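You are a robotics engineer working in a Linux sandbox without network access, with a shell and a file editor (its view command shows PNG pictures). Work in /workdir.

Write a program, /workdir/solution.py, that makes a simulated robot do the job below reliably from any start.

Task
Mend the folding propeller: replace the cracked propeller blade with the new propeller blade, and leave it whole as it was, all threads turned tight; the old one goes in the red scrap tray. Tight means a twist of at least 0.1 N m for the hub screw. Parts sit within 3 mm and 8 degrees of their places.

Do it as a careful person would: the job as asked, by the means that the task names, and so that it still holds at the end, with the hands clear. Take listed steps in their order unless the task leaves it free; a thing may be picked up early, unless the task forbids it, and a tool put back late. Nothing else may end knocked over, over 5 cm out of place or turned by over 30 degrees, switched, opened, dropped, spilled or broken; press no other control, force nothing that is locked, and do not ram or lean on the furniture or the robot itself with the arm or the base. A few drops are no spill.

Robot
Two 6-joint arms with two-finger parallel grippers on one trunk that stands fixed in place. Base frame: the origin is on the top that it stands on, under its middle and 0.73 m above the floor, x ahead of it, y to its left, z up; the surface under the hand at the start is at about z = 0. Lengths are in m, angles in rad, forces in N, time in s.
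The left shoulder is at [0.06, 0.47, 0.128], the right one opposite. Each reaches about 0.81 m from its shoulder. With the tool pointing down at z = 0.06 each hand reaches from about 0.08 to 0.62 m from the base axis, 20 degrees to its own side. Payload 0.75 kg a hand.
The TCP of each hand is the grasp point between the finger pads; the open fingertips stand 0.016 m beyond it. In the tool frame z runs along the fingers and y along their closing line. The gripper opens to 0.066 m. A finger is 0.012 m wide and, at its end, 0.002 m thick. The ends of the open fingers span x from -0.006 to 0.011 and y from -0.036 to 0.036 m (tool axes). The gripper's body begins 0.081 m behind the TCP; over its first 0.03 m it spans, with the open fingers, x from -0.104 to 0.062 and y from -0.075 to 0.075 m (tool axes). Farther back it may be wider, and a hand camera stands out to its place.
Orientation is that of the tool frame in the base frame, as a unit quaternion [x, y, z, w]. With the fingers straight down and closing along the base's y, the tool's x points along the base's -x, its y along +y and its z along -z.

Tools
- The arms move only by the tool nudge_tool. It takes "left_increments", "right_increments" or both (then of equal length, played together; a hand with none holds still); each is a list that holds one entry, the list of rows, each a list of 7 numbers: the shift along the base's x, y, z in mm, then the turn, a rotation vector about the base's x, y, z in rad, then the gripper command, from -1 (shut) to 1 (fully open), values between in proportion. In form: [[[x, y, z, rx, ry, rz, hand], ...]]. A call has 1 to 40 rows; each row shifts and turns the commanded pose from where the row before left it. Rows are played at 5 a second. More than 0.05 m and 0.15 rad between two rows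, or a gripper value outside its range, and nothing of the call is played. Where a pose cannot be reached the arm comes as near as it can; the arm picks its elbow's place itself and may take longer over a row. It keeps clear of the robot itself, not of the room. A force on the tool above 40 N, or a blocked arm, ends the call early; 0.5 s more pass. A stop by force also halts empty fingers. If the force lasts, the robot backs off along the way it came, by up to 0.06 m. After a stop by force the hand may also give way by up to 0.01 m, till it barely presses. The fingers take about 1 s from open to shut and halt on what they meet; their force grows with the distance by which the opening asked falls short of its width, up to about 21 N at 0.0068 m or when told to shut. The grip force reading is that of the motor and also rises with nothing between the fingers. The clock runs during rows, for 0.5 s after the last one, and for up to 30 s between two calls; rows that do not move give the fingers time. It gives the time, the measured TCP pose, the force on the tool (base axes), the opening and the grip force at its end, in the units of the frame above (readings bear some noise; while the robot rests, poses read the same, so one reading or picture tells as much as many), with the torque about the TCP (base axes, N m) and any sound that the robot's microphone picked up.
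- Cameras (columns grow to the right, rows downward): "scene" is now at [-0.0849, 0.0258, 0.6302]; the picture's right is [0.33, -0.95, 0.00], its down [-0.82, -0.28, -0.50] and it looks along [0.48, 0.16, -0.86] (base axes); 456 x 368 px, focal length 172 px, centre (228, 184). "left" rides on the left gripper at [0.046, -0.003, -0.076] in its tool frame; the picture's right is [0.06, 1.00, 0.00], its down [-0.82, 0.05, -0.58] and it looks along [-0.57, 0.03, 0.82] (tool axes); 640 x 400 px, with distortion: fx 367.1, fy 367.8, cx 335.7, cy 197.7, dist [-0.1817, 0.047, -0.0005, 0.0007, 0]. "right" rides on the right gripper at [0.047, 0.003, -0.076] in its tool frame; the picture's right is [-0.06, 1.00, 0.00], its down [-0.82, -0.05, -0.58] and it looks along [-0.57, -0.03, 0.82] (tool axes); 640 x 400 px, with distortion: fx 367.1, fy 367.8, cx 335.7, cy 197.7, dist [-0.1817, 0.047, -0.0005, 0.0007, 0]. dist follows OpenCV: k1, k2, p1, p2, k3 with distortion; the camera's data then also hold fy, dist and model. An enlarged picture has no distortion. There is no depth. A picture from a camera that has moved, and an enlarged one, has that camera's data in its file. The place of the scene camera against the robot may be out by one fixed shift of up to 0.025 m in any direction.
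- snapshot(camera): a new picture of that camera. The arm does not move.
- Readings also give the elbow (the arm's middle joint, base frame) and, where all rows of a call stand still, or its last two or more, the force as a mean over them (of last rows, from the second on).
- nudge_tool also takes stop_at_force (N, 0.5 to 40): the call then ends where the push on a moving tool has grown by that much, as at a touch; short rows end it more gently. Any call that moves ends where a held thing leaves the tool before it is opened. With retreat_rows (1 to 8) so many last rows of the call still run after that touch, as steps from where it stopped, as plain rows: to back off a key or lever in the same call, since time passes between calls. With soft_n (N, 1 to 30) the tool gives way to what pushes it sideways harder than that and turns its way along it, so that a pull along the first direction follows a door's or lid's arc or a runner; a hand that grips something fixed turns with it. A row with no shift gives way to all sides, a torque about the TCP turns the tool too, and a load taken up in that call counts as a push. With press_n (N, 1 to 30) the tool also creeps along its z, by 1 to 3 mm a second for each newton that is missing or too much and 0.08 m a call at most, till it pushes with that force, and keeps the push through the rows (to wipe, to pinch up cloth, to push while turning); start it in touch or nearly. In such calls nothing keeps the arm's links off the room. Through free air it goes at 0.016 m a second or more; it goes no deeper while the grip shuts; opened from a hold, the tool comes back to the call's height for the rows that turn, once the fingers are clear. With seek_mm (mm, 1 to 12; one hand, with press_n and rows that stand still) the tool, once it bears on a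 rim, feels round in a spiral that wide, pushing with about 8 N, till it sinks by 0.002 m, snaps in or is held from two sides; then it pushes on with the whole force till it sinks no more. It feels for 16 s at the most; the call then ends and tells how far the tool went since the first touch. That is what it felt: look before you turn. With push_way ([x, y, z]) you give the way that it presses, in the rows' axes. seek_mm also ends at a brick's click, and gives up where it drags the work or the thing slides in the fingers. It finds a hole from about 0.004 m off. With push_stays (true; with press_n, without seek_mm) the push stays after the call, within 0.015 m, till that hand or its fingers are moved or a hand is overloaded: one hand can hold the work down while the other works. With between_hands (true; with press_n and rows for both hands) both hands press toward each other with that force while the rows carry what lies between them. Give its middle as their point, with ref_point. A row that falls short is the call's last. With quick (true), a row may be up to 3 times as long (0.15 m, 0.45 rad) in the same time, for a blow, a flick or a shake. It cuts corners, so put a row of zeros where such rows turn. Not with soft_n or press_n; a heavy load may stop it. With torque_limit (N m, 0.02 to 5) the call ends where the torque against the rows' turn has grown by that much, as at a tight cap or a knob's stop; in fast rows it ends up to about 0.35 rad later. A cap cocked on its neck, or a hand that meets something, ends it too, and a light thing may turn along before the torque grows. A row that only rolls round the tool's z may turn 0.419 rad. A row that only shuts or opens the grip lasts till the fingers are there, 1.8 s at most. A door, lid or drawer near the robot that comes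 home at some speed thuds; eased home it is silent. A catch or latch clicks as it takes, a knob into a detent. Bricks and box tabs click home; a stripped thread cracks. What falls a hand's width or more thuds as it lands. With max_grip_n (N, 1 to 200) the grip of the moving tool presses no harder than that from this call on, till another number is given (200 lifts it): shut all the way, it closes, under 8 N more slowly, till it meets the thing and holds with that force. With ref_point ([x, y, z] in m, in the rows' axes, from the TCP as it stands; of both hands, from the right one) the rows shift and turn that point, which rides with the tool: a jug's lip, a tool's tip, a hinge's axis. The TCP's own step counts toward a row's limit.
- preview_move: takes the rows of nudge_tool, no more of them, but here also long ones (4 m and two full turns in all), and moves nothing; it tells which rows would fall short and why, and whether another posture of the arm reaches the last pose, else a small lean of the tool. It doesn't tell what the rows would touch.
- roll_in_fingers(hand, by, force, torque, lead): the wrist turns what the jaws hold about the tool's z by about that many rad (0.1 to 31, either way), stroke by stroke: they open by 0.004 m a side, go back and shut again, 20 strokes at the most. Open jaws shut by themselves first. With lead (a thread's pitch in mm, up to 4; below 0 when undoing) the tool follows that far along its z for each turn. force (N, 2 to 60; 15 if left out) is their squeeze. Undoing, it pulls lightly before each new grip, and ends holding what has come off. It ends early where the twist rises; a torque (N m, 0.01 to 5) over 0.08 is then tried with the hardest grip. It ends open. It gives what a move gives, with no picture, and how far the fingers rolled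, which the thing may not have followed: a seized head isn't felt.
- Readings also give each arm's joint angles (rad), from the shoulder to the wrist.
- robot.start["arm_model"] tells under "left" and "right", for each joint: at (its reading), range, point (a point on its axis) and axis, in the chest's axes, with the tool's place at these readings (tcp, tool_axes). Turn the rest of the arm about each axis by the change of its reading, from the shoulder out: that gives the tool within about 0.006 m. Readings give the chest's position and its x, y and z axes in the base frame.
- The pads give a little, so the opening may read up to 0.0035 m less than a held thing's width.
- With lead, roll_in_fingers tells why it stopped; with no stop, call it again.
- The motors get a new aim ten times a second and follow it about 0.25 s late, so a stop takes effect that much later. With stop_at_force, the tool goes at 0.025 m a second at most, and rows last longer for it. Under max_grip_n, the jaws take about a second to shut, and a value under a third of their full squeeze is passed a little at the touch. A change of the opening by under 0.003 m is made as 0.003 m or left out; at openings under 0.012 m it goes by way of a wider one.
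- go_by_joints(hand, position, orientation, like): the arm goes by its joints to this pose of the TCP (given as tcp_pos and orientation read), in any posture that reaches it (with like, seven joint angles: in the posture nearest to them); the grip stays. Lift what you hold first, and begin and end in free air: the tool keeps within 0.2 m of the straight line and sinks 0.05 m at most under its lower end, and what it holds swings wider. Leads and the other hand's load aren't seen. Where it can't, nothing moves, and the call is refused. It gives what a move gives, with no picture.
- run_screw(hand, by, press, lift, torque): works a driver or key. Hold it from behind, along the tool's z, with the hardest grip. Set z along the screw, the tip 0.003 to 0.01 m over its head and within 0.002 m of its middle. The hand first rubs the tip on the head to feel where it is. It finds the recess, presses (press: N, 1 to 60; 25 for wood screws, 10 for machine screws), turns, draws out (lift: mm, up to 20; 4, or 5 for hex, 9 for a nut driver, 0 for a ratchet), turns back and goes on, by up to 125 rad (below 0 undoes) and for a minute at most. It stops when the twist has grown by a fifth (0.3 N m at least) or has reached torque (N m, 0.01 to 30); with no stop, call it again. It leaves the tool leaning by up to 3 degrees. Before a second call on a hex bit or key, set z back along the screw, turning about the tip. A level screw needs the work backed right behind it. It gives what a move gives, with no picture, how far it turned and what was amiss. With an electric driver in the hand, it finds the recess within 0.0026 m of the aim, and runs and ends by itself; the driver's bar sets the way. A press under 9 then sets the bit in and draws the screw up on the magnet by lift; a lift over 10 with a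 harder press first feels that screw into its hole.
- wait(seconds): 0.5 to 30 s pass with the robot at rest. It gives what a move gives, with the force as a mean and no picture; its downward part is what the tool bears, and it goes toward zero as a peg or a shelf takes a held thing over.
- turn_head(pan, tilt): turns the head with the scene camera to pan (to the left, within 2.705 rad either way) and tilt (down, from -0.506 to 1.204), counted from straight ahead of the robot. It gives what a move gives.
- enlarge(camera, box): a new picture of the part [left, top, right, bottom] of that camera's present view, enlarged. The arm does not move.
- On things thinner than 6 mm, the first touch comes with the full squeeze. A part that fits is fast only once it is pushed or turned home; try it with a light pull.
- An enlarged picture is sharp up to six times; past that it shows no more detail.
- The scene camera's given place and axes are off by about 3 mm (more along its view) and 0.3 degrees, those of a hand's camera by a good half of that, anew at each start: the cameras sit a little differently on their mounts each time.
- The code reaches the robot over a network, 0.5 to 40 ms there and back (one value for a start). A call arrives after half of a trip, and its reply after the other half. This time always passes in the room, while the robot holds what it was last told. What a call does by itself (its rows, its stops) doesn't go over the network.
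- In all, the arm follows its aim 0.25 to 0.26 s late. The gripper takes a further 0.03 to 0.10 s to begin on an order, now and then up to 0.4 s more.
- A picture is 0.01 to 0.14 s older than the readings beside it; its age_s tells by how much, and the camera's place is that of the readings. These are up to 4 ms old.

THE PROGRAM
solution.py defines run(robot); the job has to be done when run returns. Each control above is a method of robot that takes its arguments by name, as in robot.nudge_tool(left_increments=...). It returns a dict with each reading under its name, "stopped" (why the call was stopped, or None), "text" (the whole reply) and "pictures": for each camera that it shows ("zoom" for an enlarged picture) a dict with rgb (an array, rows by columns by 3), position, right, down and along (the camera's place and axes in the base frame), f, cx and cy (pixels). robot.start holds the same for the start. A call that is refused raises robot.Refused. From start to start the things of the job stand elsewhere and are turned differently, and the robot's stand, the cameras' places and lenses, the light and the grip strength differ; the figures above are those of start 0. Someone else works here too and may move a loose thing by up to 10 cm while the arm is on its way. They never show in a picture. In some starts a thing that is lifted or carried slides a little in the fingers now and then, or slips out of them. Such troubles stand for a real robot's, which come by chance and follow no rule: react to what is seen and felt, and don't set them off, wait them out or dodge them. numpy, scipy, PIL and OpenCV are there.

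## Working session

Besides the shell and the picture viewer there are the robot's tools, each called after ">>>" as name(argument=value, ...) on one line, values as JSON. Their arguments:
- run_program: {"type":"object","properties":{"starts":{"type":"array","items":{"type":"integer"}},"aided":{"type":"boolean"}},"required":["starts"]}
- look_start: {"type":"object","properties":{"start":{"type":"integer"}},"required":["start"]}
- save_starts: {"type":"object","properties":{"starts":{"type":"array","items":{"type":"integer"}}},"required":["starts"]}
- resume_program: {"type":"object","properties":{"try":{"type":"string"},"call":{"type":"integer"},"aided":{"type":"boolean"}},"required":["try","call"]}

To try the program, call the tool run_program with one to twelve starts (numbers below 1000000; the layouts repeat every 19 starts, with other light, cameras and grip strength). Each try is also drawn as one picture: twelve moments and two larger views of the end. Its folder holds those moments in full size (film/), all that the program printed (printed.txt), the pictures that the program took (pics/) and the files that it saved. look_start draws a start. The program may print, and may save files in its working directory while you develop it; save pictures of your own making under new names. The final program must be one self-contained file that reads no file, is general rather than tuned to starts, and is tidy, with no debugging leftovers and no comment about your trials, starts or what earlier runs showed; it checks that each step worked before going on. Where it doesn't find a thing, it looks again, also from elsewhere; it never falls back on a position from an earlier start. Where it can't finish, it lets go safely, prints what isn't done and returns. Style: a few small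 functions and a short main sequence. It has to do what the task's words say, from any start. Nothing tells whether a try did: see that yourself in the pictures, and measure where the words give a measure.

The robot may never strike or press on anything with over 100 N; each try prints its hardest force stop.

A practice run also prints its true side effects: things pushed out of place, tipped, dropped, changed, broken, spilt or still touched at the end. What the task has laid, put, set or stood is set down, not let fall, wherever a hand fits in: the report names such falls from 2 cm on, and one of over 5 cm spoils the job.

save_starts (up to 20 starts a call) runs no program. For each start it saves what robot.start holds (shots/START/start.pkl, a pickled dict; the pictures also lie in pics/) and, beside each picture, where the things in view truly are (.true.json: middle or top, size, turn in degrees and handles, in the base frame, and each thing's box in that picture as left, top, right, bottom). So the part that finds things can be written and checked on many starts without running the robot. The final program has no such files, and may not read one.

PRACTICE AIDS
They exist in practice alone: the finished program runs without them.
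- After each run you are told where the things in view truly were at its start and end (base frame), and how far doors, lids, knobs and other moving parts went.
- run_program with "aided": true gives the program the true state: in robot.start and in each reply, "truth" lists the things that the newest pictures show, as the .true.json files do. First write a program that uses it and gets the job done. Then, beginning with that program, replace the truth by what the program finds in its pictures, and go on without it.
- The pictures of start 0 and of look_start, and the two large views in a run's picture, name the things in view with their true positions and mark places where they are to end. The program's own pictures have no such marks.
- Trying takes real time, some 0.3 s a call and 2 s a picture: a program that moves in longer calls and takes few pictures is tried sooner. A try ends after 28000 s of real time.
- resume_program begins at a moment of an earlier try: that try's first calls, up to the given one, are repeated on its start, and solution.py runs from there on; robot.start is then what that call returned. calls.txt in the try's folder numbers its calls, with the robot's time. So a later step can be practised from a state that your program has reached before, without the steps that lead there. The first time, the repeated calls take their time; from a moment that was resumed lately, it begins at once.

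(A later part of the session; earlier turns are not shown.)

```bash
cd /workdir && cat core.py
```

```text
"""Mend the folding propeller.  Lengths are in mm, angles in rad, poses are 4 x 4 matrices."""
from copy import copy
from functools import cached_property
from itertools import product

import cv2
import numpy as np
from numpy.linalg import inv, norm, solve
from scipy.linalg import block_diag
from scipy.ndimage import map_coordinates, maximum_filter1d
from scipy.spatial.transform import Rotation


class Failure(Exception):
    """A step did not work and cannot be retried."""


class Mishap(Failure):
    """A step did not work, but may when tried again."""


# ---------------------------------------------------------------- geometry

def pose(place=(0, 0, 0), turn=(0, 0, 0)):
    T = np.eye(4)
    T[:3, :3] = Rotation.from_rotvec(turn).as_matrix()
    T[:3, 3] = place
    return T


def frame(place, axes):
    return pose(place, Rotation.from_matrix(np.transpose(axes)).as_rotvec())


def flat(x, y, z=0, yaw=0):
    return pose((x, y, z), (0, 0, yaw))


def down(x, y, z, yaw=0, pitch=0):
    """A tool pose with the fingers down; the camera looks along the yaw."""
    return flat(x, y, z, yaw) @ pose(turn=(0, np.pi + pitch, 0))


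def above(T, height):
    return flat(0, 0, height) @ T


def apply(T, points):
    return np.asarray(points, float) @ T[:3, :3].T + T[:3, 3]


def minus(A, B):
    """The shift and the turn, in base axes, that take B to A."""
    return np.r_[A[:3, 3] - B[:3, 3], Rotation.from_matrix(A[:3, :3] @ B[:3, :3].T).as_rotvec()]


def plus(T, step):
    moved = pose(turn=step[3:]) @ T
    moved[:3, 3] = T[:3, 3] + step[:3]
    return moved


def yaw_of(T):
    return np.arctan2(T[1, 0], T[0, 0])


def wrap(angle):
    return (angle + np.pi) % (2 * np.pi) - np.pi


def adjoint(T):
    """Turns small motions in T's own axes into twists about the base origin."""
    R = T[:3, :3]
    return np.block([[R, np.cross(T[:3, 3], R.T).T], [np.zeros((3, 3)), R]])


def lathe(profile, x=0, y=0, n=48):
    angle = np.arange(n) * 2 * np.pi / n
    return np.vstack([np.c_[x + r * np.cos(angle), y + r * np.sin(angle), np.full(n, z)] for r, z in profile])


def grid(xs, ys, zs):
    return np.array([(x, y, z) for x in xs for y in ys for z in zs], float)


# ---------------------------------------------------------------- what is known of poses

class Belief:
    """One Kalman filter over the errors of the arms, the cameras and the things."""

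    def __init__(self):
        self.cov = np.zeros((0, 0))
        self.members = []

    def enrol(self, member, sigma):
        member.slot = np.arange(len(sigma)) + len(self.cov)
        self.cov = block_diag(self.cov, np.diag(np.square(sigma)))
        self.members.append(member)

    def fade(self, slot, keep, sigma):
        self.cov[slot] *= keep
        self.cov[:, slot] *= keep
        self.cov[slot, slot] += np.square(sigma)

    def correct(self, step):
        for member in self.members:
            member.correct(step[member.slot])


class Body:
    """A rigid thing whose uncertain pose rides on a parent: the table, an arm or another body."""

    def __init__(self, belief, name='', outlines=(), marks=(), seat=None, grip=None, hints=()):
        self.belief, self.name, self.outlines, self.marks, self.hints = belief, name, outlines, marks, hints
        self.seat, self.grip, self.parent, self.local, self.found = seat, grip, None, pose(), False
        belief.enrol(self, np.zeros(6))

    def put(self, local, sigma, parent=None):
        self.parent, self.local, self.found = parent, local, True
        self.belief.fade(self.slot, 0, sigma)

    def correct(self, step):
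        self.local = self.local @ pose(step[:3], step[3:])

    @property
    def pose(self):
        return self.parent.pose @ self.local if self.parent else self.local

    def twists(self):
        G = self.parent.twists() if self.parent else np.zeros((6, len(self.belief.cov)))
        G[:, self.slot] = adjoint(self.pose)
        return G


def lying(shift, turn):
    """The uncertainty of a thing that rests on a level surface."""
    return shift, shift, .3, .002, .002, turn


# ---------------------------------------------------------------- pictures

MAT_COLOUR = np.array([.285, .385, .33])
EDGE_CHANNELS = dict(light=(1, 1, 1), dark=(-1, -1, -1), any=(1, 1, 1), orange=(.7, 0, -4),
                     red=(2, -2, 0), blue=(0, -4, 4), solid=(5, -6, 1), slate=(8, -4, -4))


def white_balance(rgb):
    """Channel gains that give the green mat its usual colour."""
    pixels = rgb.reshape(-1, 3) + 1.
    mat = np.median(pixels[(pixels[:, 1] > 1.12 * pixels[:, 0]) & (pixels[:, 1] > pixels[:, 2])], axis=0)
    return MAT_COLOUR * mat.sum() / mat


class View:
    """A picture and the camera body that took it."""

    def __init__(self, picture, eye, gains):
        self.eye, self.dist = eye, picture.get('dist')
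        self.focal = np.array([picture['f'], picture.get('fy', picture['f'])])
        self.centre = np.array([picture['cx'], picture['cy']]) - .5
        self.image = cv2.GaussianBlur((picture['rgb'] * gains).astype(np.float32), (0, 0), .7)
        self.size = np.array(self.image.shape[1::-1])
        self.clear = np.zeros(self.image.shape[:2], np.uint8)
        self.clear[2:-2, 2:-2] = 1

    def without(self, hulls):
        """The same view with the parts behind these hulls left out."""
        view = copy(self)
        view.clear = self.clear.copy()
        for hull in hulls:
            cv2.fillPoly(view.clear, [self.pixels(self.rim(hull)[0], 1.3).astype(np.int32)], 0)
        return view

    def pixels(self, P, limit=2.):
        """Pixels of points that are given in the camera's axes."""
        x = P[..., :2] / np.maximum(P[..., 2:], 1)
        if self.dist is not None:
            k1, k2, p1, p2, _ = self.dist
            a, b = x[..., :1], x[..., 1:]
            r2 = np.minimum(a * a + b * b, limit ** 2)
            skew = np.concatenate([2 * p1 * a * b + p2 * (r2 + 2 * a * a), p1 * (r2 + 2 * b * b) + 2 * p2 * a * b], -1)
            x = x * (1 + k1 * r2 + k2 * r2 * r2) + skew
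        return x * self.focal + self.centre

    def project(self, points):
        return self.pixels(apply(inv(self.eye.pose), points))

    def shows(self, u):
        return map_coordinates(self.clear, [u[..., 1], u[..., 0]], order=0) > 0

    def rim(self, hull, step=5):
        """Points along the silhouette of a convex hull, and its tangents, in the camera's axes."""
        P = apply(inv(self.eye.pose), hull)
        P[:, 2] = np.maximum(P[:, 2], 5)
        u = (P[:, :2] / P[:, 2:] * self.focal).astype(np.float32)
        ring = cv2.convexHull(u, returnPoints=False).ravel()
        length = norm(u[np.roll(ring, -1)] - u[ring], axis=1) + 1e-6
        ends = np.cumsum(length)
        count = int(np.clip(ends[-1] / step, 12, 400))
        along = (np.arange(count) + .5) * ends[-1] / count
        i = np.searchsorted(ends, along)
        A, B, w = P[ring[i]], P[np.roll(ring, -1)[i]], ((ends[i] - along) / length[i])[:, None]
        w = w / A[:, 2:] / (w / A[:, 2:] + (1 - w) / B[:, 2:])
        return A * w + B * (1 - w), B - A

    def outline(self, hull):
        """The visible silhouette: its points in space, their pixels and their outward normals."""
        P, tangent = self.rim(hull)
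        u = self.pixels(P)
        t = self.pixels(P + 1e-4 * tangent) - u
        t /= norm(t, axis=1, keepdims=True) + 1e-12
        seen = self.shows(u)
        return apply(self.eye.pose, P[seen]), u[seen], np.c_[t[:, 1], -t[:, 0]][seen]

    @cached_property
    def channels(self):
        level = cv2.blur(self.image.sum(2), (41, 41)) + 60
        return {name: self.image @ np.float32(mix) / level for name, mix in EDGE_CHANNELS.items()}

    @cached_property
    def colours(self):
        """How much each pixel looks like each colour, from 0 to 1."""
        level = self.image.sum(2)
        r, g, b = np.moveaxis(self.image, 2, 0) / (level + 15)
        mat = np.clip(np.minimum((g - r - .03) / .04, (g - b) / .025), .01, 1)
        slate = np.clip((.06 - np.hypot(g - r, b - g - .01)) / .025, 0, 1)
        orange = np.minimum((r - g - .06) / .08, (g - b - .04) / .05)
        tone = level * cv2.blur(mat, (101, 101)) / cv2.blur(level * mat + .01, (101, 101))
        mid_tone = np.clip(np.minimum((tone - .42) / .1, (1.4 - tone) / .2), 0, 1)
        raw = dict(mat=mat, slate=slate, mid_tone=mid_tone, not_slate=1 - slate * (1 + mid_tone) / 2,
                   orange=orange, not_orange=1 - orange, red=np.minimum((r - g - .12) / .1, (.13 - g + b) / .05),
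                   blue=(b - g - .02) / .04, grey=(.07 - np.abs(r - g)) / .03,
                   rather_warm=np.maximum((r - b - .04) / .06, .7), rather_pale=np.maximum((.13 - r + b) / .06, .7))
        return {name: np.clip(value, 0, 1) for name, value in raw.items()}

    def chart(self, colour, xs, ys, z):
        """A map of one colour on a level plane; what is hidden counts as half."""
        u = self.project(np.dstack([*np.meshgrid(xs, ys, indexing='ij'), np.full((len(xs), len(ys)), z)]))
        value = map_coordinates(self.colours[colour], [u[..., 1], u[..., 0]], order=1)
        return np.where(self.shows(u), value, .5).astype(np.float32)

    def circles(self, centres, radii, n):
        """The log of the brightness at n points of level circles round each centre."""
        u = self.project(np.reshape(centres, (-1, 1, 3)) + lathe([(r, 0) for r in radii], n=n))
        level = map_coordinates(self.image.sum(2), [u[..., 1], u[..., 0]], order=1, mode='nearest')
        return np.log(level + 30).reshape(-1, len(radii), n)

    def edges(self, channel, u, normal, reach):
        """The strongest fitting edge along each normal, and whether there is one."""
        s = np.arange(-reach - 1, reach + 1.01, .5)
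        line = u[:, None] + s[:, None] * normal[:, None]
        profile = map_coordinates(self.channels[channel], [line[..., 1], line[..., 0]], order=1, mode='nearest')
        drop, s = (profile[:, :-4] - profile[:, 4:]) * self.shows(line[:, 2:-2]), s[2:-2]
        if channel == 'any':
            drop = np.abs(drop)
        k = np.clip((drop * (1 - .4 * (s / reach) ** 2)).argmax(1), 1, len(s) - 2)
        a, b, c = (drop[np.arange(len(u)), k + i] for i in (-1, 0, 1))
        offset = s[k] + .5 * np.clip(.5 * (a - c) / np.minimum(a - 2 * b + c, -1e-9), -1, 1)
        return offset, (b > .04) & (np.abs(s[k]) < reach - .6)

    def best_shift(self, outlines, radius):
        """The shift in pixels at which the outlines lie best on the picture's edges."""
        step = max(1, radius // 30)
        shifts = np.arange(-radius, radius + 1, step)
        score = np.zeros((len(shifts), len(shifts)))
        for channel in {channel for _, channel in outlines}:
            slope = np.array(np.gradient(cv2.GaussianBlur(self.channels[channel], (0, 0), .7 * step + .3)))
            slope *= self.clear / (norm(slope, axis=0) + .02 / step)
            gy, gx = np.pad(slope, ((0, 0), (radius, radius), (radius, radius)))
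            for hull in (hull for hull, name in outlines if name == channel):
                _, u, normal = self.outline(hull)
                for (x, y), (nx, ny) in zip(np.round(u).astype(int), normal):
                    window = np.s_[y:y + 2 * radius + 1:step, x:x + 2 * radius + 1:step]
                    drop = -gx[window] * nx - gy[window] * ny
                    score += (drop if channel == 'any' else np.maximum(drop, 0)) ** 4
        row, column = np.unravel_index(score.argmax(), score.shape)
        return np.array([shifts[column], shifts[row]])


def placed(body, outlines):
    return [(apply(body.pose, hull), channel) for hull, channel in outlines]


def pixel_slopes(view, points):
    """How the pixels of points move with a twist about the base origin: n x 2 x 6."""
    u = view.project(points)
    slope = np.stack([(view.project(points + 1e-3 * axis) - u) / 1e-3 for axis in np.eye(3)], -1)
    return np.concatenate([slope, np.cross(points[:, None], slope)], -1)


def fit(view, body, outlines=None, least=.4):
    """Corrects the belief so that the body's outlines match the picture; tells whether they do."""
    belief, outlines = body.belief, outlines or body.outlines
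    total, share = np.zeros(len(belief.cov)), 0
    middle = apply(body.pose, [np.vstack([hull for hull, _ in outlines]).mean(0)])
    slope = pixel_slopes(view, middle)[0] @ (body.twists() - view.eye.twists())
    radius = int(min(3 * np.sqrt(np.diag(slope @ belief.cov @ slope.T).max()) + 4, 110))
    shift = view.best_shift(placed(body, outlines), radius)
    pixel = max(.6, .25 * view.focal[0] / norm(middle - view.eye.pose[:3, 3]))
    for reach in [r for r in (20, 14, 9) if r < radius / 3] + [max(r, 2 + pixel) for r in (6, 4, 3, 2.5)]:
        found, count = [], 0
        for hull, channel in placed(body, outlines):
            points, u, normal = view.outline(hull)
            offset, good = view.edges(channel, u + shift, normal, reach)
            found.append(np.c_[points, normal, offset + normal @ shift][good])
            count += len(u)
        found = np.vstack(found)
        if len(found) < 8:
            share = 0
            break
        A = np.einsum('ni,nij->nj', found[:, 3:5], pixel_slopes(view, found[:, :3]))
        G = body.twists() - view.eye.twists()
        spread, wanted = G @ belief.cov @ G.T, found[:, 5] + A @ G @ total
        miss, shift = found[:, 5] - found[:, 3:5] @ shift, np.zeros(2)
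        for scale in np.geomspace(reach, max(reach / 6, .6, pixel / 2), 8):
            weight = (1 + (miss / scale) ** 2) ** -2 / pixel ** 2 * min(.5, 30 / len(found))
            info = A.T @ (A * weight[:, None])
            gain = belief.cov @ G.T @ inv(np.eye(6) + info @ spread)
            step = gain @ A.T @ (weight * wanted)
            miss = wanted - A @ G @ step
        belief.correct(step - total)
        total, share = step, np.sum(np.abs(miss) < .4 + pixel) / count
    if share >= least:
        belief.cov -= gain @ info @ G @ belief.cov
        belief.cov = (belief.cov + belief.cov.T) / 2
    else:
        belief.correct(-total)
    return share >= least


def find(view, marks, centre, radius, yaws=np.arange(-np.pi, np.pi, .035), cell=2):
    """Searches a square of the table for a thing's colour marks; gives the best pose and its score."""
    margin = int(max(norm(points[:, :2], axis=1).max() for points, _ in marks) / cell) + 1
    side = 2 * int(radius / cell) + 1
    offsets = (np.arange(side + 2 * margin) - margin - side // 2) * cell
    xs, ys = centre[0] + offsets, centre[1] + offsets
    charts = [view.chart(colour, xs, ys, points[0, 2]) for points, colour in marks]
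    best = (0, 0, 0, 0)
    for yaw in yaws:
        score = 1
        for chart, (points, _) in zip(charts, marks):
            cells = np.round(apply(flat(0, 0, 0, yaw), points)[:, :2] / cell).astype(int) + margin
            score = score * sum(chart[i:i + side, j:j + side] for i, j in cells) / len(cells)
        i, j = np.unravel_index(score.argmax(), score.shape)
        best = max(best, (score[i, j], xs[i + margin], ys[j + margin], yaw))
    return flat(best[1], best[2], 0, best[3]), best[0]


def camera_pose(picture):
    return frame(1000 * np.array(picture['position']), [picture[k] for k in ('right', 'down', 'along')])


def zoom_box(view, point, width):
    """The part of a full view that spans so many mm around a point."""
    half = width / 2 * view.focal[0] / norm(point - view.eye.pose[:3, 3]) * view.size / view.size[0]
    half = half * np.clip(half[0], view.size[0] / 12, view.size[0] / 2) / half[0]
    middle = np.clip(view.project(point), half, view.size - half)
    return [int(a) for a in np.r_[middle - half, middle + half]]


class Head:
    """The scene camera."""

    def __init__(self, robot, belief):
        self.robot, self.eye = robot, Body(belief)
        robot.turn_head(pan=0, tilt=.95)
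        picture = self.robot.snapshot(camera='scene')['pictures']['scene']
        self.eye.put(camera_pose(picture), (14, 14, 14, .006, .006, .006))
        self.gains = white_balance(picture['rgb'])
        self.wide = View(picture, self.eye, self.gains)

    def look(self, point, width):
        picture = self.robot.enlarge(camera='scene', box=zoom_box(self.wide, point, width))['pictures']['zoom']
        return View(picture, self.eye, self.gains)


# ---------------------------------------------------------------- arms

JOINTS = [0, 1, 3, 4, 5, 6]
SAG, FRICTION_BAND = np.array([[0, -10, -8, 0, 2, 0], [1.8, 12, 9, 2.6, 3, 2]]) / 1000
JITTER = np.array([.7, 1.5, 1.5, 1, 1, 1]) / 1000
OFFSET_SIGMA = np.array([.035, .025, .025, .04, .05, .04])
FLEX_SIGMA = np.array([2, 3, 3, 4, 5, 4]) / 1000
FULL_OPEN = 66
JOINT_MARGIN = np.array([.02, .1, .2, .1, .08, .05])
STRAIGHT_ELBOW, WRIST = .45, np.array([0, 0, -200, 1])


def finger(gap, side, length, margin=0):
    """The hull of one finger, in the tool's axes, from its tip back by so many mm."""
    return np.vstack([grid((-1.3 - .3 * back - margin, 9 + .185 * back + margin),
                           side * (gap / 2 + np.array([.07 * back - margin, 1.6 + .4 * back + margin])),
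                           [16 - back]) for back in (0, length)])


class Arm:
    """One arm.  q is what the motors read and offset what lies between q and the links.

    A joint rests where its aim is q + sag, and moves once the aim is a friction band beyond that.
    """

    def __init__(self, robot, belief, side):
        self.robot, self.belief, self.side = robot, belief, side
        model, chest = robot.start['arm_model'][side], np.array(robot.start['chest position'])
        self.zero, self.limits = np.array(model['at'])[JOINTS], np.array(model['range'])[JOINTS]
        self.pivots = 1000 * (np.array(model['point'])[JOINTS] + chest)
        self.axes = np.array([axis / norm(axis) for axis in np.array(model['axis'])[JOINTS]])
        self.tool = frame(1000 * (model['tcp'] + chest), model['tool_axes'])
        self.error, self.sag, self.band, self.opening, self.heard = np.zeros(12), SAG, FRICTION_BAND, FULL_OPEN, ''
        belief.enrol(self, np.r_[OFFSET_SIGMA, FLEX_SIGMA])
        self.take(robot.start)
        self.aim, self.q_seen, self.lost = self.q + self.sag, self.q, True
        picture = robot.start['pictures'][side]
        self.eye, self.gains = Body(belief), white_balance(picture['rgb'])
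        self.eye.put(inv(self.pose) @ camera_pose(picture), (2, 2, 2, .003, .003, .003), self)
        self.wide = View(picture, self.eye, self.gains)
        self.limits[2, 0] = STRAIGHT_ELBOW
        self.limit_swing()

    def limit_swing(self):
        """Finds how far the shoulder may swing toward the trunk."""
        free, blocked = self.q[0], 2.
        for _ in range(8):
            swing = (free + blocked) / 2
            rows = self.rows([np.r_[angle, self.q[1:]] for angle in np.linspace(self.q[0], swing, 6)], [FULL_OPEN] * 6)
            if 'every row is in reach' in self.robot.preview_move(**{self.side + '_increments': [rows]}):
                free = swing
            else:
                blocked = swing
        self.limits[0, 1] = free

    def forward(self, q):
        """The tool pose at these joint angles, and each joint's twist."""
        T, twists = np.eye(4), []
        for pivot, axis, angle in zip(self.pivots, self.axes, q - self.zero):
            way = T[:3, :3] @ axis
            twists.append(np.r_[np.cross(apply(T, pivot), way), way])
            T = T @ pose(pivot, axis * angle) @ pose(-pivot)
        return T @ self.tool, np.transpose(twists)

    def jacobian(self, q, point=(0, 0, 0)):
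        T, J = self.forward(q)
        T = T @ pose(point)
        return T, np.vstack([J[:3] + np.cross(J[3:].T, T[:3, 3]).T, J[3:]])

    def inverse(self, T, q):
        scale = np.repeat([.001, 1], 3)
        for _ in range(40):
            now, J = self.jacobian(q)
            miss, J = minus(T, now) * scale, J * scale[:, None]
            if norm(miss) < 1e-6:
                break
            step = solve(J.T @ J + 1e-5 * np.eye(6), J.T @ miss)
            q = q + step / max(1, np.abs(step).max() / .3)
        return q

    def correct(self, step):
        self.error = self.error + step

    @property
    def offset(self):
        return self.error[:6] + self.error[6:]

    @property
    def pose(self):
        return self.forward(self.q + self.offset)[0]

    def twists(self):
        G = np.zeros((6, len(self.belief.cov)))
        G[:, self.slot] = np.tile(self.forward(self.q + self.offset)[1], 2)
        return G

    def take(self, reply):
        self.reply, self.q = reply, np.array(reply[self.side + '_joint angles'])[JOINTS]
        self.gap, self.heard = 1000 * reply[self.side + '_finger_gap'], self.heard + str(reply.get('heard') or '')
        return reply

    def look(self, point=None, width=None, past_fingers=True):
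        """A picture of the hand's camera, enlarged round a point if one is given."""
        self.take(self.robot.wait(seconds=.5))
        if point is None:
            picture = self.robot.snapshot(camera=self.side)['pictures'][self.side]
        else:
            picture = self.robot.enlarge(camera=self.side, box=zoom_box(self.wide, point, width))['pictures']['zoom']
        keep = np.exp(-norm((self.q - self.q_seen) * [1, 1, 1, 1, 1, .3]) / .5 - .02)
        self.belief.fade(self.slot[6:], keep, FLEX_SIGMA * np.sqrt(1 - keep ** 2))
        self.error[6:] *= keep
        self.q_seen = self.q
        fingers = [apply(self.pose, finger(self.gap, side, 72, .7)) for side in (-1, 1) if past_fingers]
        return View(picture, self.eye, self.gains).without(fingers)

    def rows(self, aims, openings):
        poses = [self.forward(aim)[0] for aim in [self.aim, *aims]]
        return [[*map(float, minus(B, A)), float(np.clip(2 * opening / FULL_OPEN - 1, -1, 1))]
                for A, B, opening in zip(poses, poses[1:], openings)]

    def send(self, aims, openings=None, **options):
        """Plays a list of joint aims; gives the reason of an early stop, if any."""
        openings = openings or [self.opening] * len(aims)
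        for i in range(0, len(aims), 40):
            rows = self.rows(aims[i:i + 40], openings[i:i + 40])
            stop = self.take(self.robot.nudge_tool(**{self.side + '_increments': [rows]}, **options))['stopped']
            self.aim, self.opening = aims[i:i + 40][-1], openings[i:i + 40][-1]
            if stop:
                self.aim, self.lost = self.q + self.sag, True
                return stop
        return None

    def sync(self):
        """Sets the aim by the joints, in free air, after which it is known exactly."""
        self.aim, self.lost = self.q + self.sag, False
        T = self.forward(self.aim)[0]
        self.take(self.robot.go_by_joints(hand=self.side, position=list(T[:3, 3] / 1000),
                                          orientation=list(Rotation.from_matrix(T[:3, :3]).as_quat()),
                                          like=list(np.insert(self.aim, 2, 0))))

    def solve(self, T, q):
        return self.inverse(T, q + self.offset) - self.offset

    def plan(self, T, margin=1.):
        """The joint angles for a pose, or None where it is not in easy reach."""
        q = self.solve(T, np.array([.9, .2, 1.4, 0, 1.4, 0]))
        q[5] = wrap(q[5])
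        room = margin * JOINT_MARGIN
        within = np.all((q > self.limits[:, 0] + room) & (q < self.limits[:, 1] - room))
        return q if within and norm(minus(T, self.forward(q + self.offset)[0])) < .01 else None

    def may_reach(self, poses):
        """A quick first check of many poses, by the place of the wrist."""
        x, y, z = ((poses @ WRIST)[:, :3] - self.pivots[1]).T
        swing = np.arctan2(y, x) * self.axes[0, 2] - self.offset[0]
        return (swing < self.limits[0, 1] - JOINT_MARGIN[0]) & (norm([x, y, z], axis=0) < 580)

    def play(self, qs, free=True):
        """Runs through joint angles and rests at the last; moves in free air teach the sag and the friction."""
        start, way, aims = self.q, np.zeros(6), []
        for before, q in zip([start, *qs], qs):
            way = np.clip(way + (q - before) / .0006, -1, 1)
            aims.append(q + self.sag + way * self.band)
        stop = self.send(aims + aims[-1:] + [qs[-1] + self.sag])
        if free and not self.lost:
            miss = np.clip(qs[-1] - self.q, -.015, .015) * (np.abs(way) == 1) * [.4, .8, .8, .4, .4, .4]
            local = np.exp(-norm((self.q - start)[:3]) / .2) / 2
            self.sag = self.sag + miss * (1 - local)
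            self.band = np.clip(self.band + miss * way * local, .3 * FRICTION_BAND, 2 * FRICTION_BAND)
        return stop

    def line(self, T, step):
        A, qs = self.pose, [self.q]
        way = minus(T, A)
        count = int(np.ceil(max(norm(way[:3]) / step, norm(way[3:]) / .1, 1)))
        for share in np.arange(1, count + 1) / count:
            qs.append(self.solve(plus(A, way * share), qs[-1]))
        return qs[1:]

    def go(self, T, step=25):
        return self.play(self.line(T, step))

    def press(self, T, step=2):
        """Goes toward a pose that may lie beyond what the hand touches: each mm beyond makes about 0.75 N."""
        return self.play(self.line(T, step), free=False)

    def wiggle(self, size=3):
        """Circles the aim, which frees the joints from their friction and lets a part slide off a chamfer."""
        T = self.pose
        steps = [self.solve(flat(size * np.cos(a), size * np.sin(a)) @ T, self.q) - self.q for a in np.arange(8) * np.pi / 2]
        self.send([self.aim + step + np.sign(step) * self.band * .7 for step in steps] + [self.aim])

    def swing(self, T, step=30):
        """Goes to a pose in free air, at an even height and within the joints' limits."""
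        q, height = self.plan(T, .3), self.pose[2, 3]
        if q is None:
            raise Failure(f'the {self.side} arm cannot reach {T[:3, 3].round()}')
        poses = [self.forward(between)[0] for between in np.linspace(self.q, q, 9)]
        ways = np.array([minus(B, A) for A, B in zip(poses, poses[1:])])
        count = int(8 * max(norm(ways[:, :3], axis=1).max() / step, norm(ways[:, 3:], axis=1).max() / .11)) + 1
        qs = []
        for between, z in zip(np.linspace(self.q, q, count + 1), np.linspace(height, T[2, 3], count + 1)):
            there = self.forward(between + self.offset)[0]
            qs.append(self.solve(above(there, max(z - there[2, 3], 0)), between))
        stop = self.play(qs[1:])
        if stop or np.abs(self.q - q).max() > .06:
            raise Mishap(f'the {self.side} arm was held up on its way: {stop}')

    def trim(self, T, slack=1., point=(0, 0, 0), tries=3):
        """Closes in on a pose, each time with the few joints that do so best; tells whether it got there."""
        weight = 1 / (slack * np.array([.4, .4, 1.3, .015, .015, .007]))
        subsets = [[j for j in range(6) if bits >> j & 1] for bits in range(1, 64)]
        for attempt in range(tries + 1):
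            now, J = self.jacobian(self.q + self.offset, point)
            miss, J = minus(T @ pose(point), now) * weight, J * weight[:, None]
            if norm(miss) < 1.3 or attempt == tries or norm(miss[:3] / weight[:3]) > 15:
                return norm(miss) < 3
            options = []
            for use in subsets:
                step = np.zeros(6)
                step[use] = solve(J[:, use].T @ J[:, use] + np.eye(len(use)) / .03 ** 2, J[:, use].T @ miss)
                cost = norm(miss - J @ step) ** 2 + norm(step / .03) ** 2 + norm((J * JITTER)[:, use]) ** 2
                options.append((cost, tuple(step)))
            self.play([self.q + min(options)[1]])

    def roll(self, *moves, rate=.14, **options):
        """Turns the last joint alone through pairs of angle and opening."""
        aims, openings = [self.aim], []
        for angle, opening in moves:
            count = max(1, int(np.ceil(abs(angle) / rate)))
            aims += [aims[-1] + np.eye(6)[5] * angle * i / count for i in range(1, count + 1)]
            openings += [opening] * count
        return self.send(aims[1:], openings, **options)

    def jaws(self, opening, **options):
        self.send([self.aim], [opening], **options)
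        return self.gap
```

```bash
cd /workdir && cat models.py && sed -n 1,380p job.py
```

```text
# ---------------------------------------------------------------- the things: convex hulls, each with its kind of edge

def aerofoil(profile):
    return np.vstack([grid([x], (-half, half), [z]) for x, half, z in profile])


def moved(T, outlines):
    return [(apply(T, hull), channel) for hull, channel in outlines]


def toned(outlines, channel):
    return [(hull, channel) for hull, _ in outlines]


BASE = [(grid((-30, 30), (-180, 180), (0, 6)), 'blue')] + [
    (lathe([(4.3, 8.4)], x, y), 'light') for x in (-19.5, 19.5) for y in (-110, 110)]
MOTOR = [(lathe([(32.5, 52), (32.5, 60.5), (31, 62)]), 'solid')]
RING = lathe([(11.4, 0), (12, .6), (12, 9.4), (11.4, 10)])
BARE_HUB = MOTOR + [(lathe([(3, 62), (3, 97), (1.9, 99)]), 'dark'), (RING + (0, 18, 62), 'dark')]
FORK = [(grid((13 * side, 17.5 * side), (-164, -152), (62, 70.5)), 'any') for side in (-1, 1)]
CAP = [(lathe([(26.7, 0), (26.7, 7.3), (14, 25), (11.4, 31.2), (6.5, 34.3), (2, 36)]), 'orange')]
PLATE = [(lathe([(27, 0), (27, 3.3), (26.3, 4)]), 'any'), (lathe([(7.5, 4), (7.5, 15.5)]), 'any')]
SCREW = [(lathe([(5.25, 0), (5.25, 2.7), (4.4, 4)]), 'any')]
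TRAY = [(grid((-115, 115), (-37.5, 37.5), (0, 22)), 'red')]
BLADE = [(RING, 'any'), (lathe([(5.2, 10)]), 'any'),
         (aerofoil([(33, 12.2, 3.5), (43, 15.2, 3.5), (58, 16.5, 3), (76, 16.3, 3), (104, 14.2, 2.5), (125, 12.2, 2),
                    (150, 8.6, 2), (162, 5.9, 1.5), (168, 1.5, 1.5)]), 'any')]
LOOSE_BLADE = toned(BLADE[::2], 'slate') + BLADE[1:2]

CAP_SEAT, PLATE_SEAT, BLADE_SEAT = flat(0, 0, 75), flat(0, 0, 72, np.pi / 2), flat(0, -18, 62, -np.pi / 2)
UPRIGHTS = [lathe([(32.5, 6), (32.5, 35), (32.5, 62), (3, 99)], n=12)] + [
    grid((-17, 0, 17), (152 * side, 164 * side), (6, 40, 72)) for side in (-1, 1)]
BLADE_BOX = grid(np.r_[0:169:21], (-17, 17), (0, 10))

# Points of a thing and round it, with the colour that each group shows.
JIG_MARKS = [(grid((-24, -18), np.r_[-150:-59:15, 60:151:15], [6]), 'blue'), (lathe([(10, 88), (20, 88)], n=8), 'orange'),
             (grid([-42], np.r_[-170:171:20], [0]), 'mat')]
TRAY_MARKS = [(grid(np.r_[-108:109:18], (-28, 0, 28), [15]), 'red'), (grid((-130, 130), (-20, 0, 20), [15]), 'mat')]
CAP_MARKS = [(lathe([(r, z)], n=12), colour) for r, z, colour in ((10, 20, 'orange'), (20, 10, 'orange'), (42, 0, 'not_orange'))]
PLATE_MARKS = [(lathe([(r, 4)], n=12), 'grey') for r in (10, 22)] + [(arc, 'mat') for arc in np.split(lathe([(34, 2)], n=16), 4)]
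BLADE_MARKS = [(lathe([(8.5, 10)], n=10), 'slate'),
               (np.vstack([grid(np.r_[18:131:14], [0], [4]), grid((60, 80, 100), (-10, 10), [4])]), 'slate')] + [
    (np.array([(-22, 6, 4), (22, 16, 4), (150, 18, 4), (178, 4, 4), *grid(np.r_[0:141:20], [24], [4])]) * (1, side, 1), 'not_slate')
    for side in (-1, 1)]
SCRAP_MARKS = [(BLADE_MARKS[1][0] + (0, 0, 4), 'grey'), (grid(np.r_[0:161:20], (-26, 26), [8]), 'red')]
NEW_HINTS, OLD_HINTS = [[(BLADE_MARKS[1][0], 'mid_tone'), (grid((146, 152, 158), (-3, 3), [3]), tip)]
                        for tip in ('rather_warm', 'rather_pale')]


# ---------------------------------------------------------------- the bench

SAFE_Z = 155
PARKED = dict(left=down(300, 330, 220, -.5), right=down(300, -330, 220, .5))
TABLE_MIDDLE = np.array([250, -30, 0])


class Grip:
    """The tool's pose on a thing, and the thing's width there."""

    def __init__(self, place, width):
        self.pose, self.width = place, width


class Screw:
    """A hub screw: its x on the plate, the turns that it is out from its seat and the angle of its cross."""

    def __init__(self, x):
        self.x, self.out, self.angle = x, 0., None


def blade_grip(x, height, width, yaw, pitch):
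    return Grip(down(x, 0, height + 6 * abs(np.sin(pitch)), yaw, pitch) @ pose((0, 0, -16)), width)


BLADE_GRIPS = [blade_grip(0, 3, 24, flip + skew, pitch)
               for pitch in (0, .25, -.25, .45, -.45) for skew in (0, .35, -.35) for flip in (0, np.pi)]
EDGE_GRIPS = [blade_grip(104, -2.5, 28, flip, pitch) for pitch in (0, .25, .45, -.25, .6, -.45) for flip in (0, np.pi)]
CAP_GRIP, PLATE_GRIP, RING_GRIP = Grip(down(0, 0, 33), 28), Grip(down(1.5, 0, 22), 15), BLADE_GRIPS[0]


class Bench:
    """The robot's parts and the things of the job."""

    def __init__(self, robot):
        self.robot, self.belief = robot, Belief()
        self.arms = self.left, self.right = [Arm(robot, self.belief, side) for side in ('left', 'right')]
        self.head = Head(robot, self.belief)
        self.jig = Body(self.belief, 'propeller jig', BASE + moved(CAP_SEAT, CAP), JIG_MARKS)
        self.tray = Body(self.belief, 'scrap tray', TRAY, TRAY_MARKS)
        self.cap = Body(self.belief, 'spinner cap', CAP, CAP_MARKS, CAP_SEAT, CAP_GRIP)
        self.plate = Body(self.belief, 'hub plate', PLATE, PLATE_MARKS, PLATE_SEAT, PLATE_GRIP)
        self.new = Body(self.belief, 'new blade', BLADE, BLADE_MARKS, BLADE_SEAT, hints=NEW_HINTS)
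        self.old = Body(self.belief, 'cracked blade', BLADE, BLADE_MARKS, BLADE_SEAT, hints=OLD_HINTS)
        self.parts, self.screws = [self.cap, self.plate, self.old, self.new], [Screw(-18), Screw(18)]
        for thing in (self.jig, self.tray, self.new):
            thing.local = pose(TABLE_MIDDLE)

    def uprights(self):
        """What stands up from the jig's base, as convex hulls; nothing before the jig has been found."""
        seats = [flat(0, 0, 0, np.pi) @ BLADE_SEAT] + [BLADE_SEAT] * (self.jig in (self.old.parent, self.new.parent))
        hulls = UPRIGHTS + [apply(seat, BLADE_BOX) for seat in seats]
        return [apply(self.jig.pose, hull) for hull in hulls if self.jig.found]

    def holder(self, thing):
        return thing.parent if thing.parent in self.arms and thing.parent.gap > 4 else None


def overhead(T):
    return above(T, max(SAFE_Z - T[2, 3], 0))


def rise(arm):
    if arm.pose[2, 3] < SAFE_Z - 15:
        arm.go(overhead(arm.pose))
    if arm.lost:
        arm.sync()


def travel(arm, T):
    """Takes the hand over everything on the bench to above a pose."""
    rise(arm)
    arm.swing(overhead(T))


def park(*arms):
    for arm in arms:
        if norm(minus(arm.pose, PARKED[arm.side])[:3]) > 40:
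            travel(arm, PARKED[arm.side])


# ---------------------------------------------------------------- finding things

def calibrate_fingers(arm):
    """Finds where the camera sits relative to the fingertips."""
    fingers = Body(arm.belief, 'fingers', [(finger(arm.gap, side, 50), 'dark') for side in (-1, 1)])
    fingers.put(pose(), np.zeros(6), arm)
    return fit(arm.look(apply(arm.pose, (2, 0, 14)), 105, past_fingers=False), fingers)


def outlines_of(bench, thing):
    """The edges by which a thing is known where it is now."""
    if thing is bench.plate:
        lift = lambda screw: np.clip(screw.out, 0, 7) if thing.parent is bench.jig else 0 if thing.parent else 7
        return PLATE + [moved(pose((screw.x, 0, 4 + lift(screw))), SCREW)[0] for screw in bench.screws]
    return LOOSE_BLADE if thing.outlines is BLADE and not thing.parent else thing.outlines


def colour_share(view, points, colour):
    """The share of these points, as far as they show, that have a colour."""
    u = view.project(points)
    u = u[view.shows(u)]
    return map_coordinates(view.colours[colour], [u[:, 1], u[:, 0]], order=1).mean() if len(u) > 2 else 1


def agreement(view, thing):
    """How well the worst group of a thing's colour marks matches a picture."""
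    print('  agree', thing.name, np.round([colour_share(view, apply(thing.pose, points), colour) for points, colour in thing.marks], 2))  #D
    return min(colour_share(view, apply(thing.pose, points), colour) for points, colour in thing.marks)


def sight(bench, arm, thing, point=None, width=None, least=.25):
    view = arm.look(point, width)
    return fit(view, thing, outlines_of(bench, thing), least) and (bool(thing.parent) or agreement(view, thing) > .5)


def table_view(bench):
    return bench.head.look(TABLE_MIDDLE, 900).without(bench.uprights())


def overview(bench):
    park(*bench.arms)
    return table_view(bench)


def views_round(bench, point):
    """Pictures of the table near a point: by the head, then by each hand from several sides."""
    yield overview(bench)
    for arm in bench.arms[::-1]:
        for yaw in (0, 1.2, -1.2, 2.4, -2.4):
            T = flat(*point[:2], 0, yaw) @ down(-40, 0, 220)
            if arm.plan(T) is not None and not any(arm is thing.parent for thing in bench.parts):
                arm.opening = FULL_OPEN
                travel(arm, T)
                yield arm.look().without(bench.uprights())
        park(arm)
    yield overview(bench)


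def propped(view, part):
    """Whether a loose part may rest on something else than the bare mat."""
    return colour_share(view, apply(part.pose, np.vstack([p for p, _ in part.marks[2:]])), 'mat') < .85


def locate(bench, thing, view, radius):
    """Searches a picture for a thing that lies on the mat or on something low; tells whether it is there."""
    twins = [apply(blade.pose, BLADE_BOX) for blade in (bench.old, bench.new) if blade.found and blade is not thing]
    round_part = dict(yaws=[yaw_of(thing.pose)]) if thing in (bench.cap, bench.plate) else {}
    place, score = find(view.without(twins * (thing.outlines is BLADE)), [*thing.marks, *thing.hints], thing.pose[:2, 3], radius, **round_part)
    print('locate', thing.name, '%.2f' % score, pr(minus(place, np.eye(4)))); save(view, name='locate', pts=apply(place, np.vstack([p for p, _ in thing.marks])))  #D
    if score > .55:
        thing.put(place, lying(10, .06))
        if thing.seat is not None and propped(view, thing):
            print('propped')  #D
            thing.put(above(place, 5), (10, 10, 7, .06, .08, .06))
        fit(bench.head.look(place[:3, 3], 400), thing, PLATE if thing is bench.plate else outlines_of(bench, thing), .25)
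    return score > .55


def on_seat(bench, part):
    """Whether a part that was last over its seat sits on it."""
    seat = bench.jig.pose @ part.seat
    if norm((part.pose - seat)[:2, 3]) > 20:
        return False
    part.put(part.seat, (1.5, 1.5, 4, .08, .08, .1), bench.jig)
    travel(bench.right, seat @ (part.grip or RING_GRIP).pose)
    return fit(bench.right.look(*(() if part.outlines is BLADE else (seat[:3, 3], 110))), part, least=.4)


def search(bench, thing):
    """Finds a thing on its seat or on the table, round where it last was."""
    radius = 170 if thing.found and thing.outlines is not BLADE else 370
    if thing.parent and on_seat(bench, thing):
        return
    if not any(locate(bench, thing, view, radius) for view in views_round(bench, thing.pose[:3, 3])):
        raise Failure(f'the {thing.name} was not found')


def head_likeness(view, centres):
    """How much each point is like the middle of a screw's top, whose face ends in two circular edges."""
    level = view.circles(centres, (2.7, 4.1, 3, 4.4), 64)
    across, middle = level[:, 2:] - level[:, :2], level[:, 2:] + level[:, :2]
    along = .45 * (np.roll(middle, 1, 2) - np.roll(middle, -1, 2))
    return (across ** 2 / (across ** 2 + along ** 2 + .04 ** 2)).mean((1, 2))


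def orient_plate(bench):
    """Finds by its screws how the plate is turned."""
    plate, arm = bench.plate, bench.right
    travel(arm, down(*plate.pose[:2, 3], SAFE_Z, yaw_of(plate.pose)) @ pose((30, 0, 0)))
    view = arm.look(apply(plate.pose, (0, 0, 8)), 80)
    fit(view, plate, least=.2)
    likeness = head_likeness(view, apply(plate.pose, lathe([(r, 14.5) for r in np.arange(16.5, 19.6, .3)], n=360)))
    likeness = maximum_filter1d(likeness.reshape(-1, 360).max(0), 7, mode='wrap').reshape(2, 180).min(0)
    turn = wrap(2 * np.radians(likeness.argmax())) / 2
    print('orient %.0f %.2f' % (np.degrees(turn), likeness.max()))  #D
    if likeness.max() < .35:
        raise Failure('the screws are no longer in the hub plate')
    if not can_take(bench, arm, (plate.pose @ flat(0, 0, 0, turn))[None], PLATE_GRIP):
        turn += np.pi
    plate.put(plate.local @ flat(0, 0, 0, turn), (1, 1, .5, .003, .003, .05), plate.parent)


def crack_contrast(bench, blade):
    """How much thin bright lines stand out on a blade."""
    view = bench.head.look(apply(blade, (90, 0, 0)), 200)
    ridges = cv2.morphologyEx(view.channels['light'], cv2.MORPH_TOPHAT, np.ones((9, 9)))
    u = view.project(apply(blade, grid(np.r_[60:125], np.r_[-8:9], [4])))
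    return np.percentile(map_coordinates(ridges, [u[:, 1], u[:, 0]], order=1), 96)


def survey(bench, jig):
    """Finds the jig, with the cracked blade on its -y side, and the loose things; measures the arms against the jig."""
    for arm in bench.arms:
        calibrate_fingers(arm)
    for thing in (jig, bench.tray, bench.new):
        search(bench, thing)
    cracks = [crack_contrast(bench, jig.pose @ flat(0, 0, 0, turn) @ BLADE_SEAT) for turn in (0, np.pi)]
    print('cracks', np.round(cracks, 2))  #D
    if cracks[1] > cracks[0]:
        jig.put(jig.pose @ flat(0, 0, 0, np.pi), lying(15, .02))
    hub = jig.pose[:2, 3]
    for arm, places in ((bench.left, [(230, 130), (300, 170)]), (bench.right, hub - [(90, 110), (45, 0), (30, 60)])):
        for place in places:
            travel(arm, down(*place, 165, np.arctan2(*(hub - place)[::-1])))
            fit(arm.look(), jig, least=.25)
        park(arm)
    bench.cap.put(CAP_SEAT, np.zeros(6), jig)
    bench.plate.put(PLATE_SEAT, (.1, .1, .1, 0, 0, .01), jig)
    bench.old.put(BLADE_SEAT, (.4, .4, .2, .003, .003, .015), jig)


# ---------------------------------------------------------------- choosing places and grips

def clearance(bench, cell=4):
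    """A function that tells how far points of the table now are from anything that is not bare mat."""
    xs, ys = np.arange(-100, 600, cell), np.arange(-520, 520, cell)
    bare = cv2.medianBlur((overview(bench).chart('mat', xs, ys, 0) > .55).astype(np.uint8), 3)
    room = cv2.distanceTransform(np.pad(bare, 1), cv2.DIST_L2, 5)[1:-1, 1:-1] * cell
    return lambda p: map_coordinates(room, [(p[..., 0] - xs[0]) / cell, (p[..., 1] - ys[0]) / cell], order=1)


def hand_hits(T, points):
    x, y, z = apply(inv(T), points).T
    body = (z < -75) & (x > -110) & (x < 70) & (np.abs(y) < 82)
    camera = (z < -55) & (x > 15) & (x < 75) & (np.abs(y) < 30)
    fingers = (z < 16) & (np.abs(x - 3) < 17 - .3 * z) & (np.abs(y) < 32 - .4 * z)
    return np.any(body | camera | fingers)


def workable(bench, arm, places, grip, margin=1.):
    """Those places of a thing at which the arm can come down with this grip."""
    uprights = np.vstack(bench.uprights())
    for place in places[arm.may_reach(places @ grip.pose)]:
        T = place @ grip.pose
        clear = place[2, 3] > 50 or not hand_hits(T, uprights)
        if clear and arm.plan(T, margin) is not None and arm.plan(overhead(T), .5) is not None:
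            yield place


def can_take(bench, arm, places, grip, margin=1.):
    return next(workable(bench, arm, places, grip, margin), None) is not None


def parking_spots(bench, part):
    """Bare places for a round part, the best first: in easy reach of the right arm, out of the way of the blades."""
    room, spots = clearance(bench), grid(np.arange(100, 560, 10), np.arange(-480, -130, 10), [0])
    reach = norm(spots[:, :2] - bench.right.pivots[0, :2], axis=1)
    merit = (np.minimum(room(spots), 60) - .04 * np.abs(reach - 380)) * (reach > 280)
    for other, distance in ((bench.jig, 150), (bench.cap, 100)):
        merit[norm(spots - other.pose[:3, 3] * [1, 1, 0], axis=1) < distance] = 0
    yaw = yaw_of(bench.jig.pose @ part.seat)
    return np.reshape([flat(*spots[i], yaw) for i in np.argsort(-merit) if merit[i] > 30], (-1, 4, 4))


def relay_spots(bench):
    """Bare places for a blade, the best first."""
    room, turns = clearance(bench), np.array([flat(0, 0, 0, yaw) for yaw in np.radians(np.arange(-180, 180, 15))])
    spots = np.concatenate([pose(place) @ turns for place in grid(np.r_[140:420:8], np.r_[-240:140:16], [0])])
    axis = np.stack([spots[:, :3, 3] + x * spots[:, :3, 0] for x in range(0, 169, 21)])
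    margin = (room(axis) - np.c_[[22, 14, 16, 16, 16, 16, 14, 10, 4]]).min(0)
    merit = np.minimum(margin, 25) - .15 * norm(axis[0] - (235, 0, 0), axis=1)
    return spots[[i for i in np.argsort(-merit) if margin[i] > 8]]


def tray_spots(bench):
    return np.array([bench.tray.pose @ flat(0, 0, 4, turn) @ pose((-78, 0, 0)) for turn in (0, np.pi)])


def ways_to_take(bench, thing, margin):
    """The arms and grips by which a thing can be had."""
    if bench.holder(thing):
        return [(thing.parent, thing.grip)]
    grips = [thing.grip] if thing.outlines is not BLADE else [RING_GRIP] if thing.parent else BLADE_GRIPS
    return ((arm, grip) for grip in grips for arm in bench.arms if can_take(bench, arm, thing.pose[None], grip, margin))


# ---------------------------------------------------------------- taking, putting down, fitting

def check_hold(bench, thing):
    if not bench.holder(thing):
        raise Mishap(f'the {thing.name} has left the fingers')


def approach(bench, arm, thing, grip):
    """Goes down to a thing while watching it, until the open fingers stand round it."""
    hand = lambda height=0: above(thing.pose @ grip.pose, height)
    park(*(other for other in bench.arms if other is not arm))
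    arm.opening = FULL_OPEN
    travel(arm, hand())
    for height, width in ((None, None), (55, None), (22, 95)):
        if height:
            arm.opening = grip.width + (12 if width else 30)
            arm.go(hand(height))
        if not thing.parent:
            bench.belief.fade(thing.slot, 1, np.multiply(lying(3, .03), [1, 1, 0, 0, 0, 1]))
        if not sight(bench, arm, thing, apply(hand(), (0, 0, 12)) if width else None, width):
            raise Mishap(f'the {thing.name} is not where it was')
    arm.go(hand(6), 8)
    arm.trim(hand(5), 1.5, tries=2)
    arm.press(hand())


def take(bench, arm, thing, grip, lift=25):
    """Grips a thing and lifts it."""
    if bench.holder(thing):
        return
    approach(bench, arm, thing, grip)
    hand = lambda: thing.pose @ grip.pose
    if abs(arm.pose[2, 3] - hand()[2, 3]) > 1.2:
        arm.trim(hand(), 1, tries=1)
    show(arm, 'at', hand())  #D
    if not -4 < arm.jaws(0) - grip.width < 2:
        show(arm, 'missed', hand())  #D
        arm.jaws(grip.width + 12)
        raise Mishap(f'the fingers missed the {thing.name}')
    show(arm, 'shut', hand())  #D
    home, local = (thing.local, lying(1, .02), thing.parent), inv(arm.pose) @ thing.pose
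    local[1, 3] -= apply(local @ grip.pose, (0, 0, 0))[1]
    thing.put(local, (1, .4, 1, .01, .02, .03), arm)
    thing.grip, top = grip, above(arm.pose, lift)
    arm.go(top, 4)
    show(arm, 'up', top)  #D
    check_hold(bench, thing)
    if arm.pose[2, 3] < top[2, 3] - lift / 2:
        arm.press(arm.pose)
        arm.jaws(grip.width + 12)
        thing.put(*home)
        raise Mishap(f'the {thing.name} does not come free')


def examine(bench, thing):
    """Measures how a thing sits in the fingers; it may have slid."""
    check_hold(bench, thing)
    arm = thing.parent
    thing.put(thing.local, (2, .4, 2, .008, .04, .04), arm)
    views = [(None, None)] * (thing.outlines is BLADE) + [(apply(arm.pose, (0, 0, 12)), 95)]
    for point, width in views:
        sight(bench, arm, thing, point, width)
    print('in hand', thing.name, pr(minus(inv(thing.local), thing.grip.pose)), 'gap %.1f' % arm.gap, st(thing.name[-5:]))  #D


def check_tray(bench, blade):
    """Makes sure that the tray is still under a held blade; gives how it has shifted."""
    tray, before = bench.tray, bench.tray.pose
    if agreement(table_view(bench), tray) < .7:
        raise Mishap('the scrap tray is not where it was')
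    tray.put(before, lying(4, .03))
    fit(blade.parent.look().without([apply(blade.pose, np.vstack([hull for hull, _ in BLADE]))]), tray, least=.2)
    return tray.pose @ inv(before)


def set_down(bench, thing, place):
    """Carries a held thing to a place on a level surface and lets go of it there."""
    arm, hand = thing.parent, lambda height: above(place, height) @ inv(thing.local)
    travel(arm, hand(0))
    if place[2, 3] > 2:
        place = check_tray(bench, thing) @ place
```

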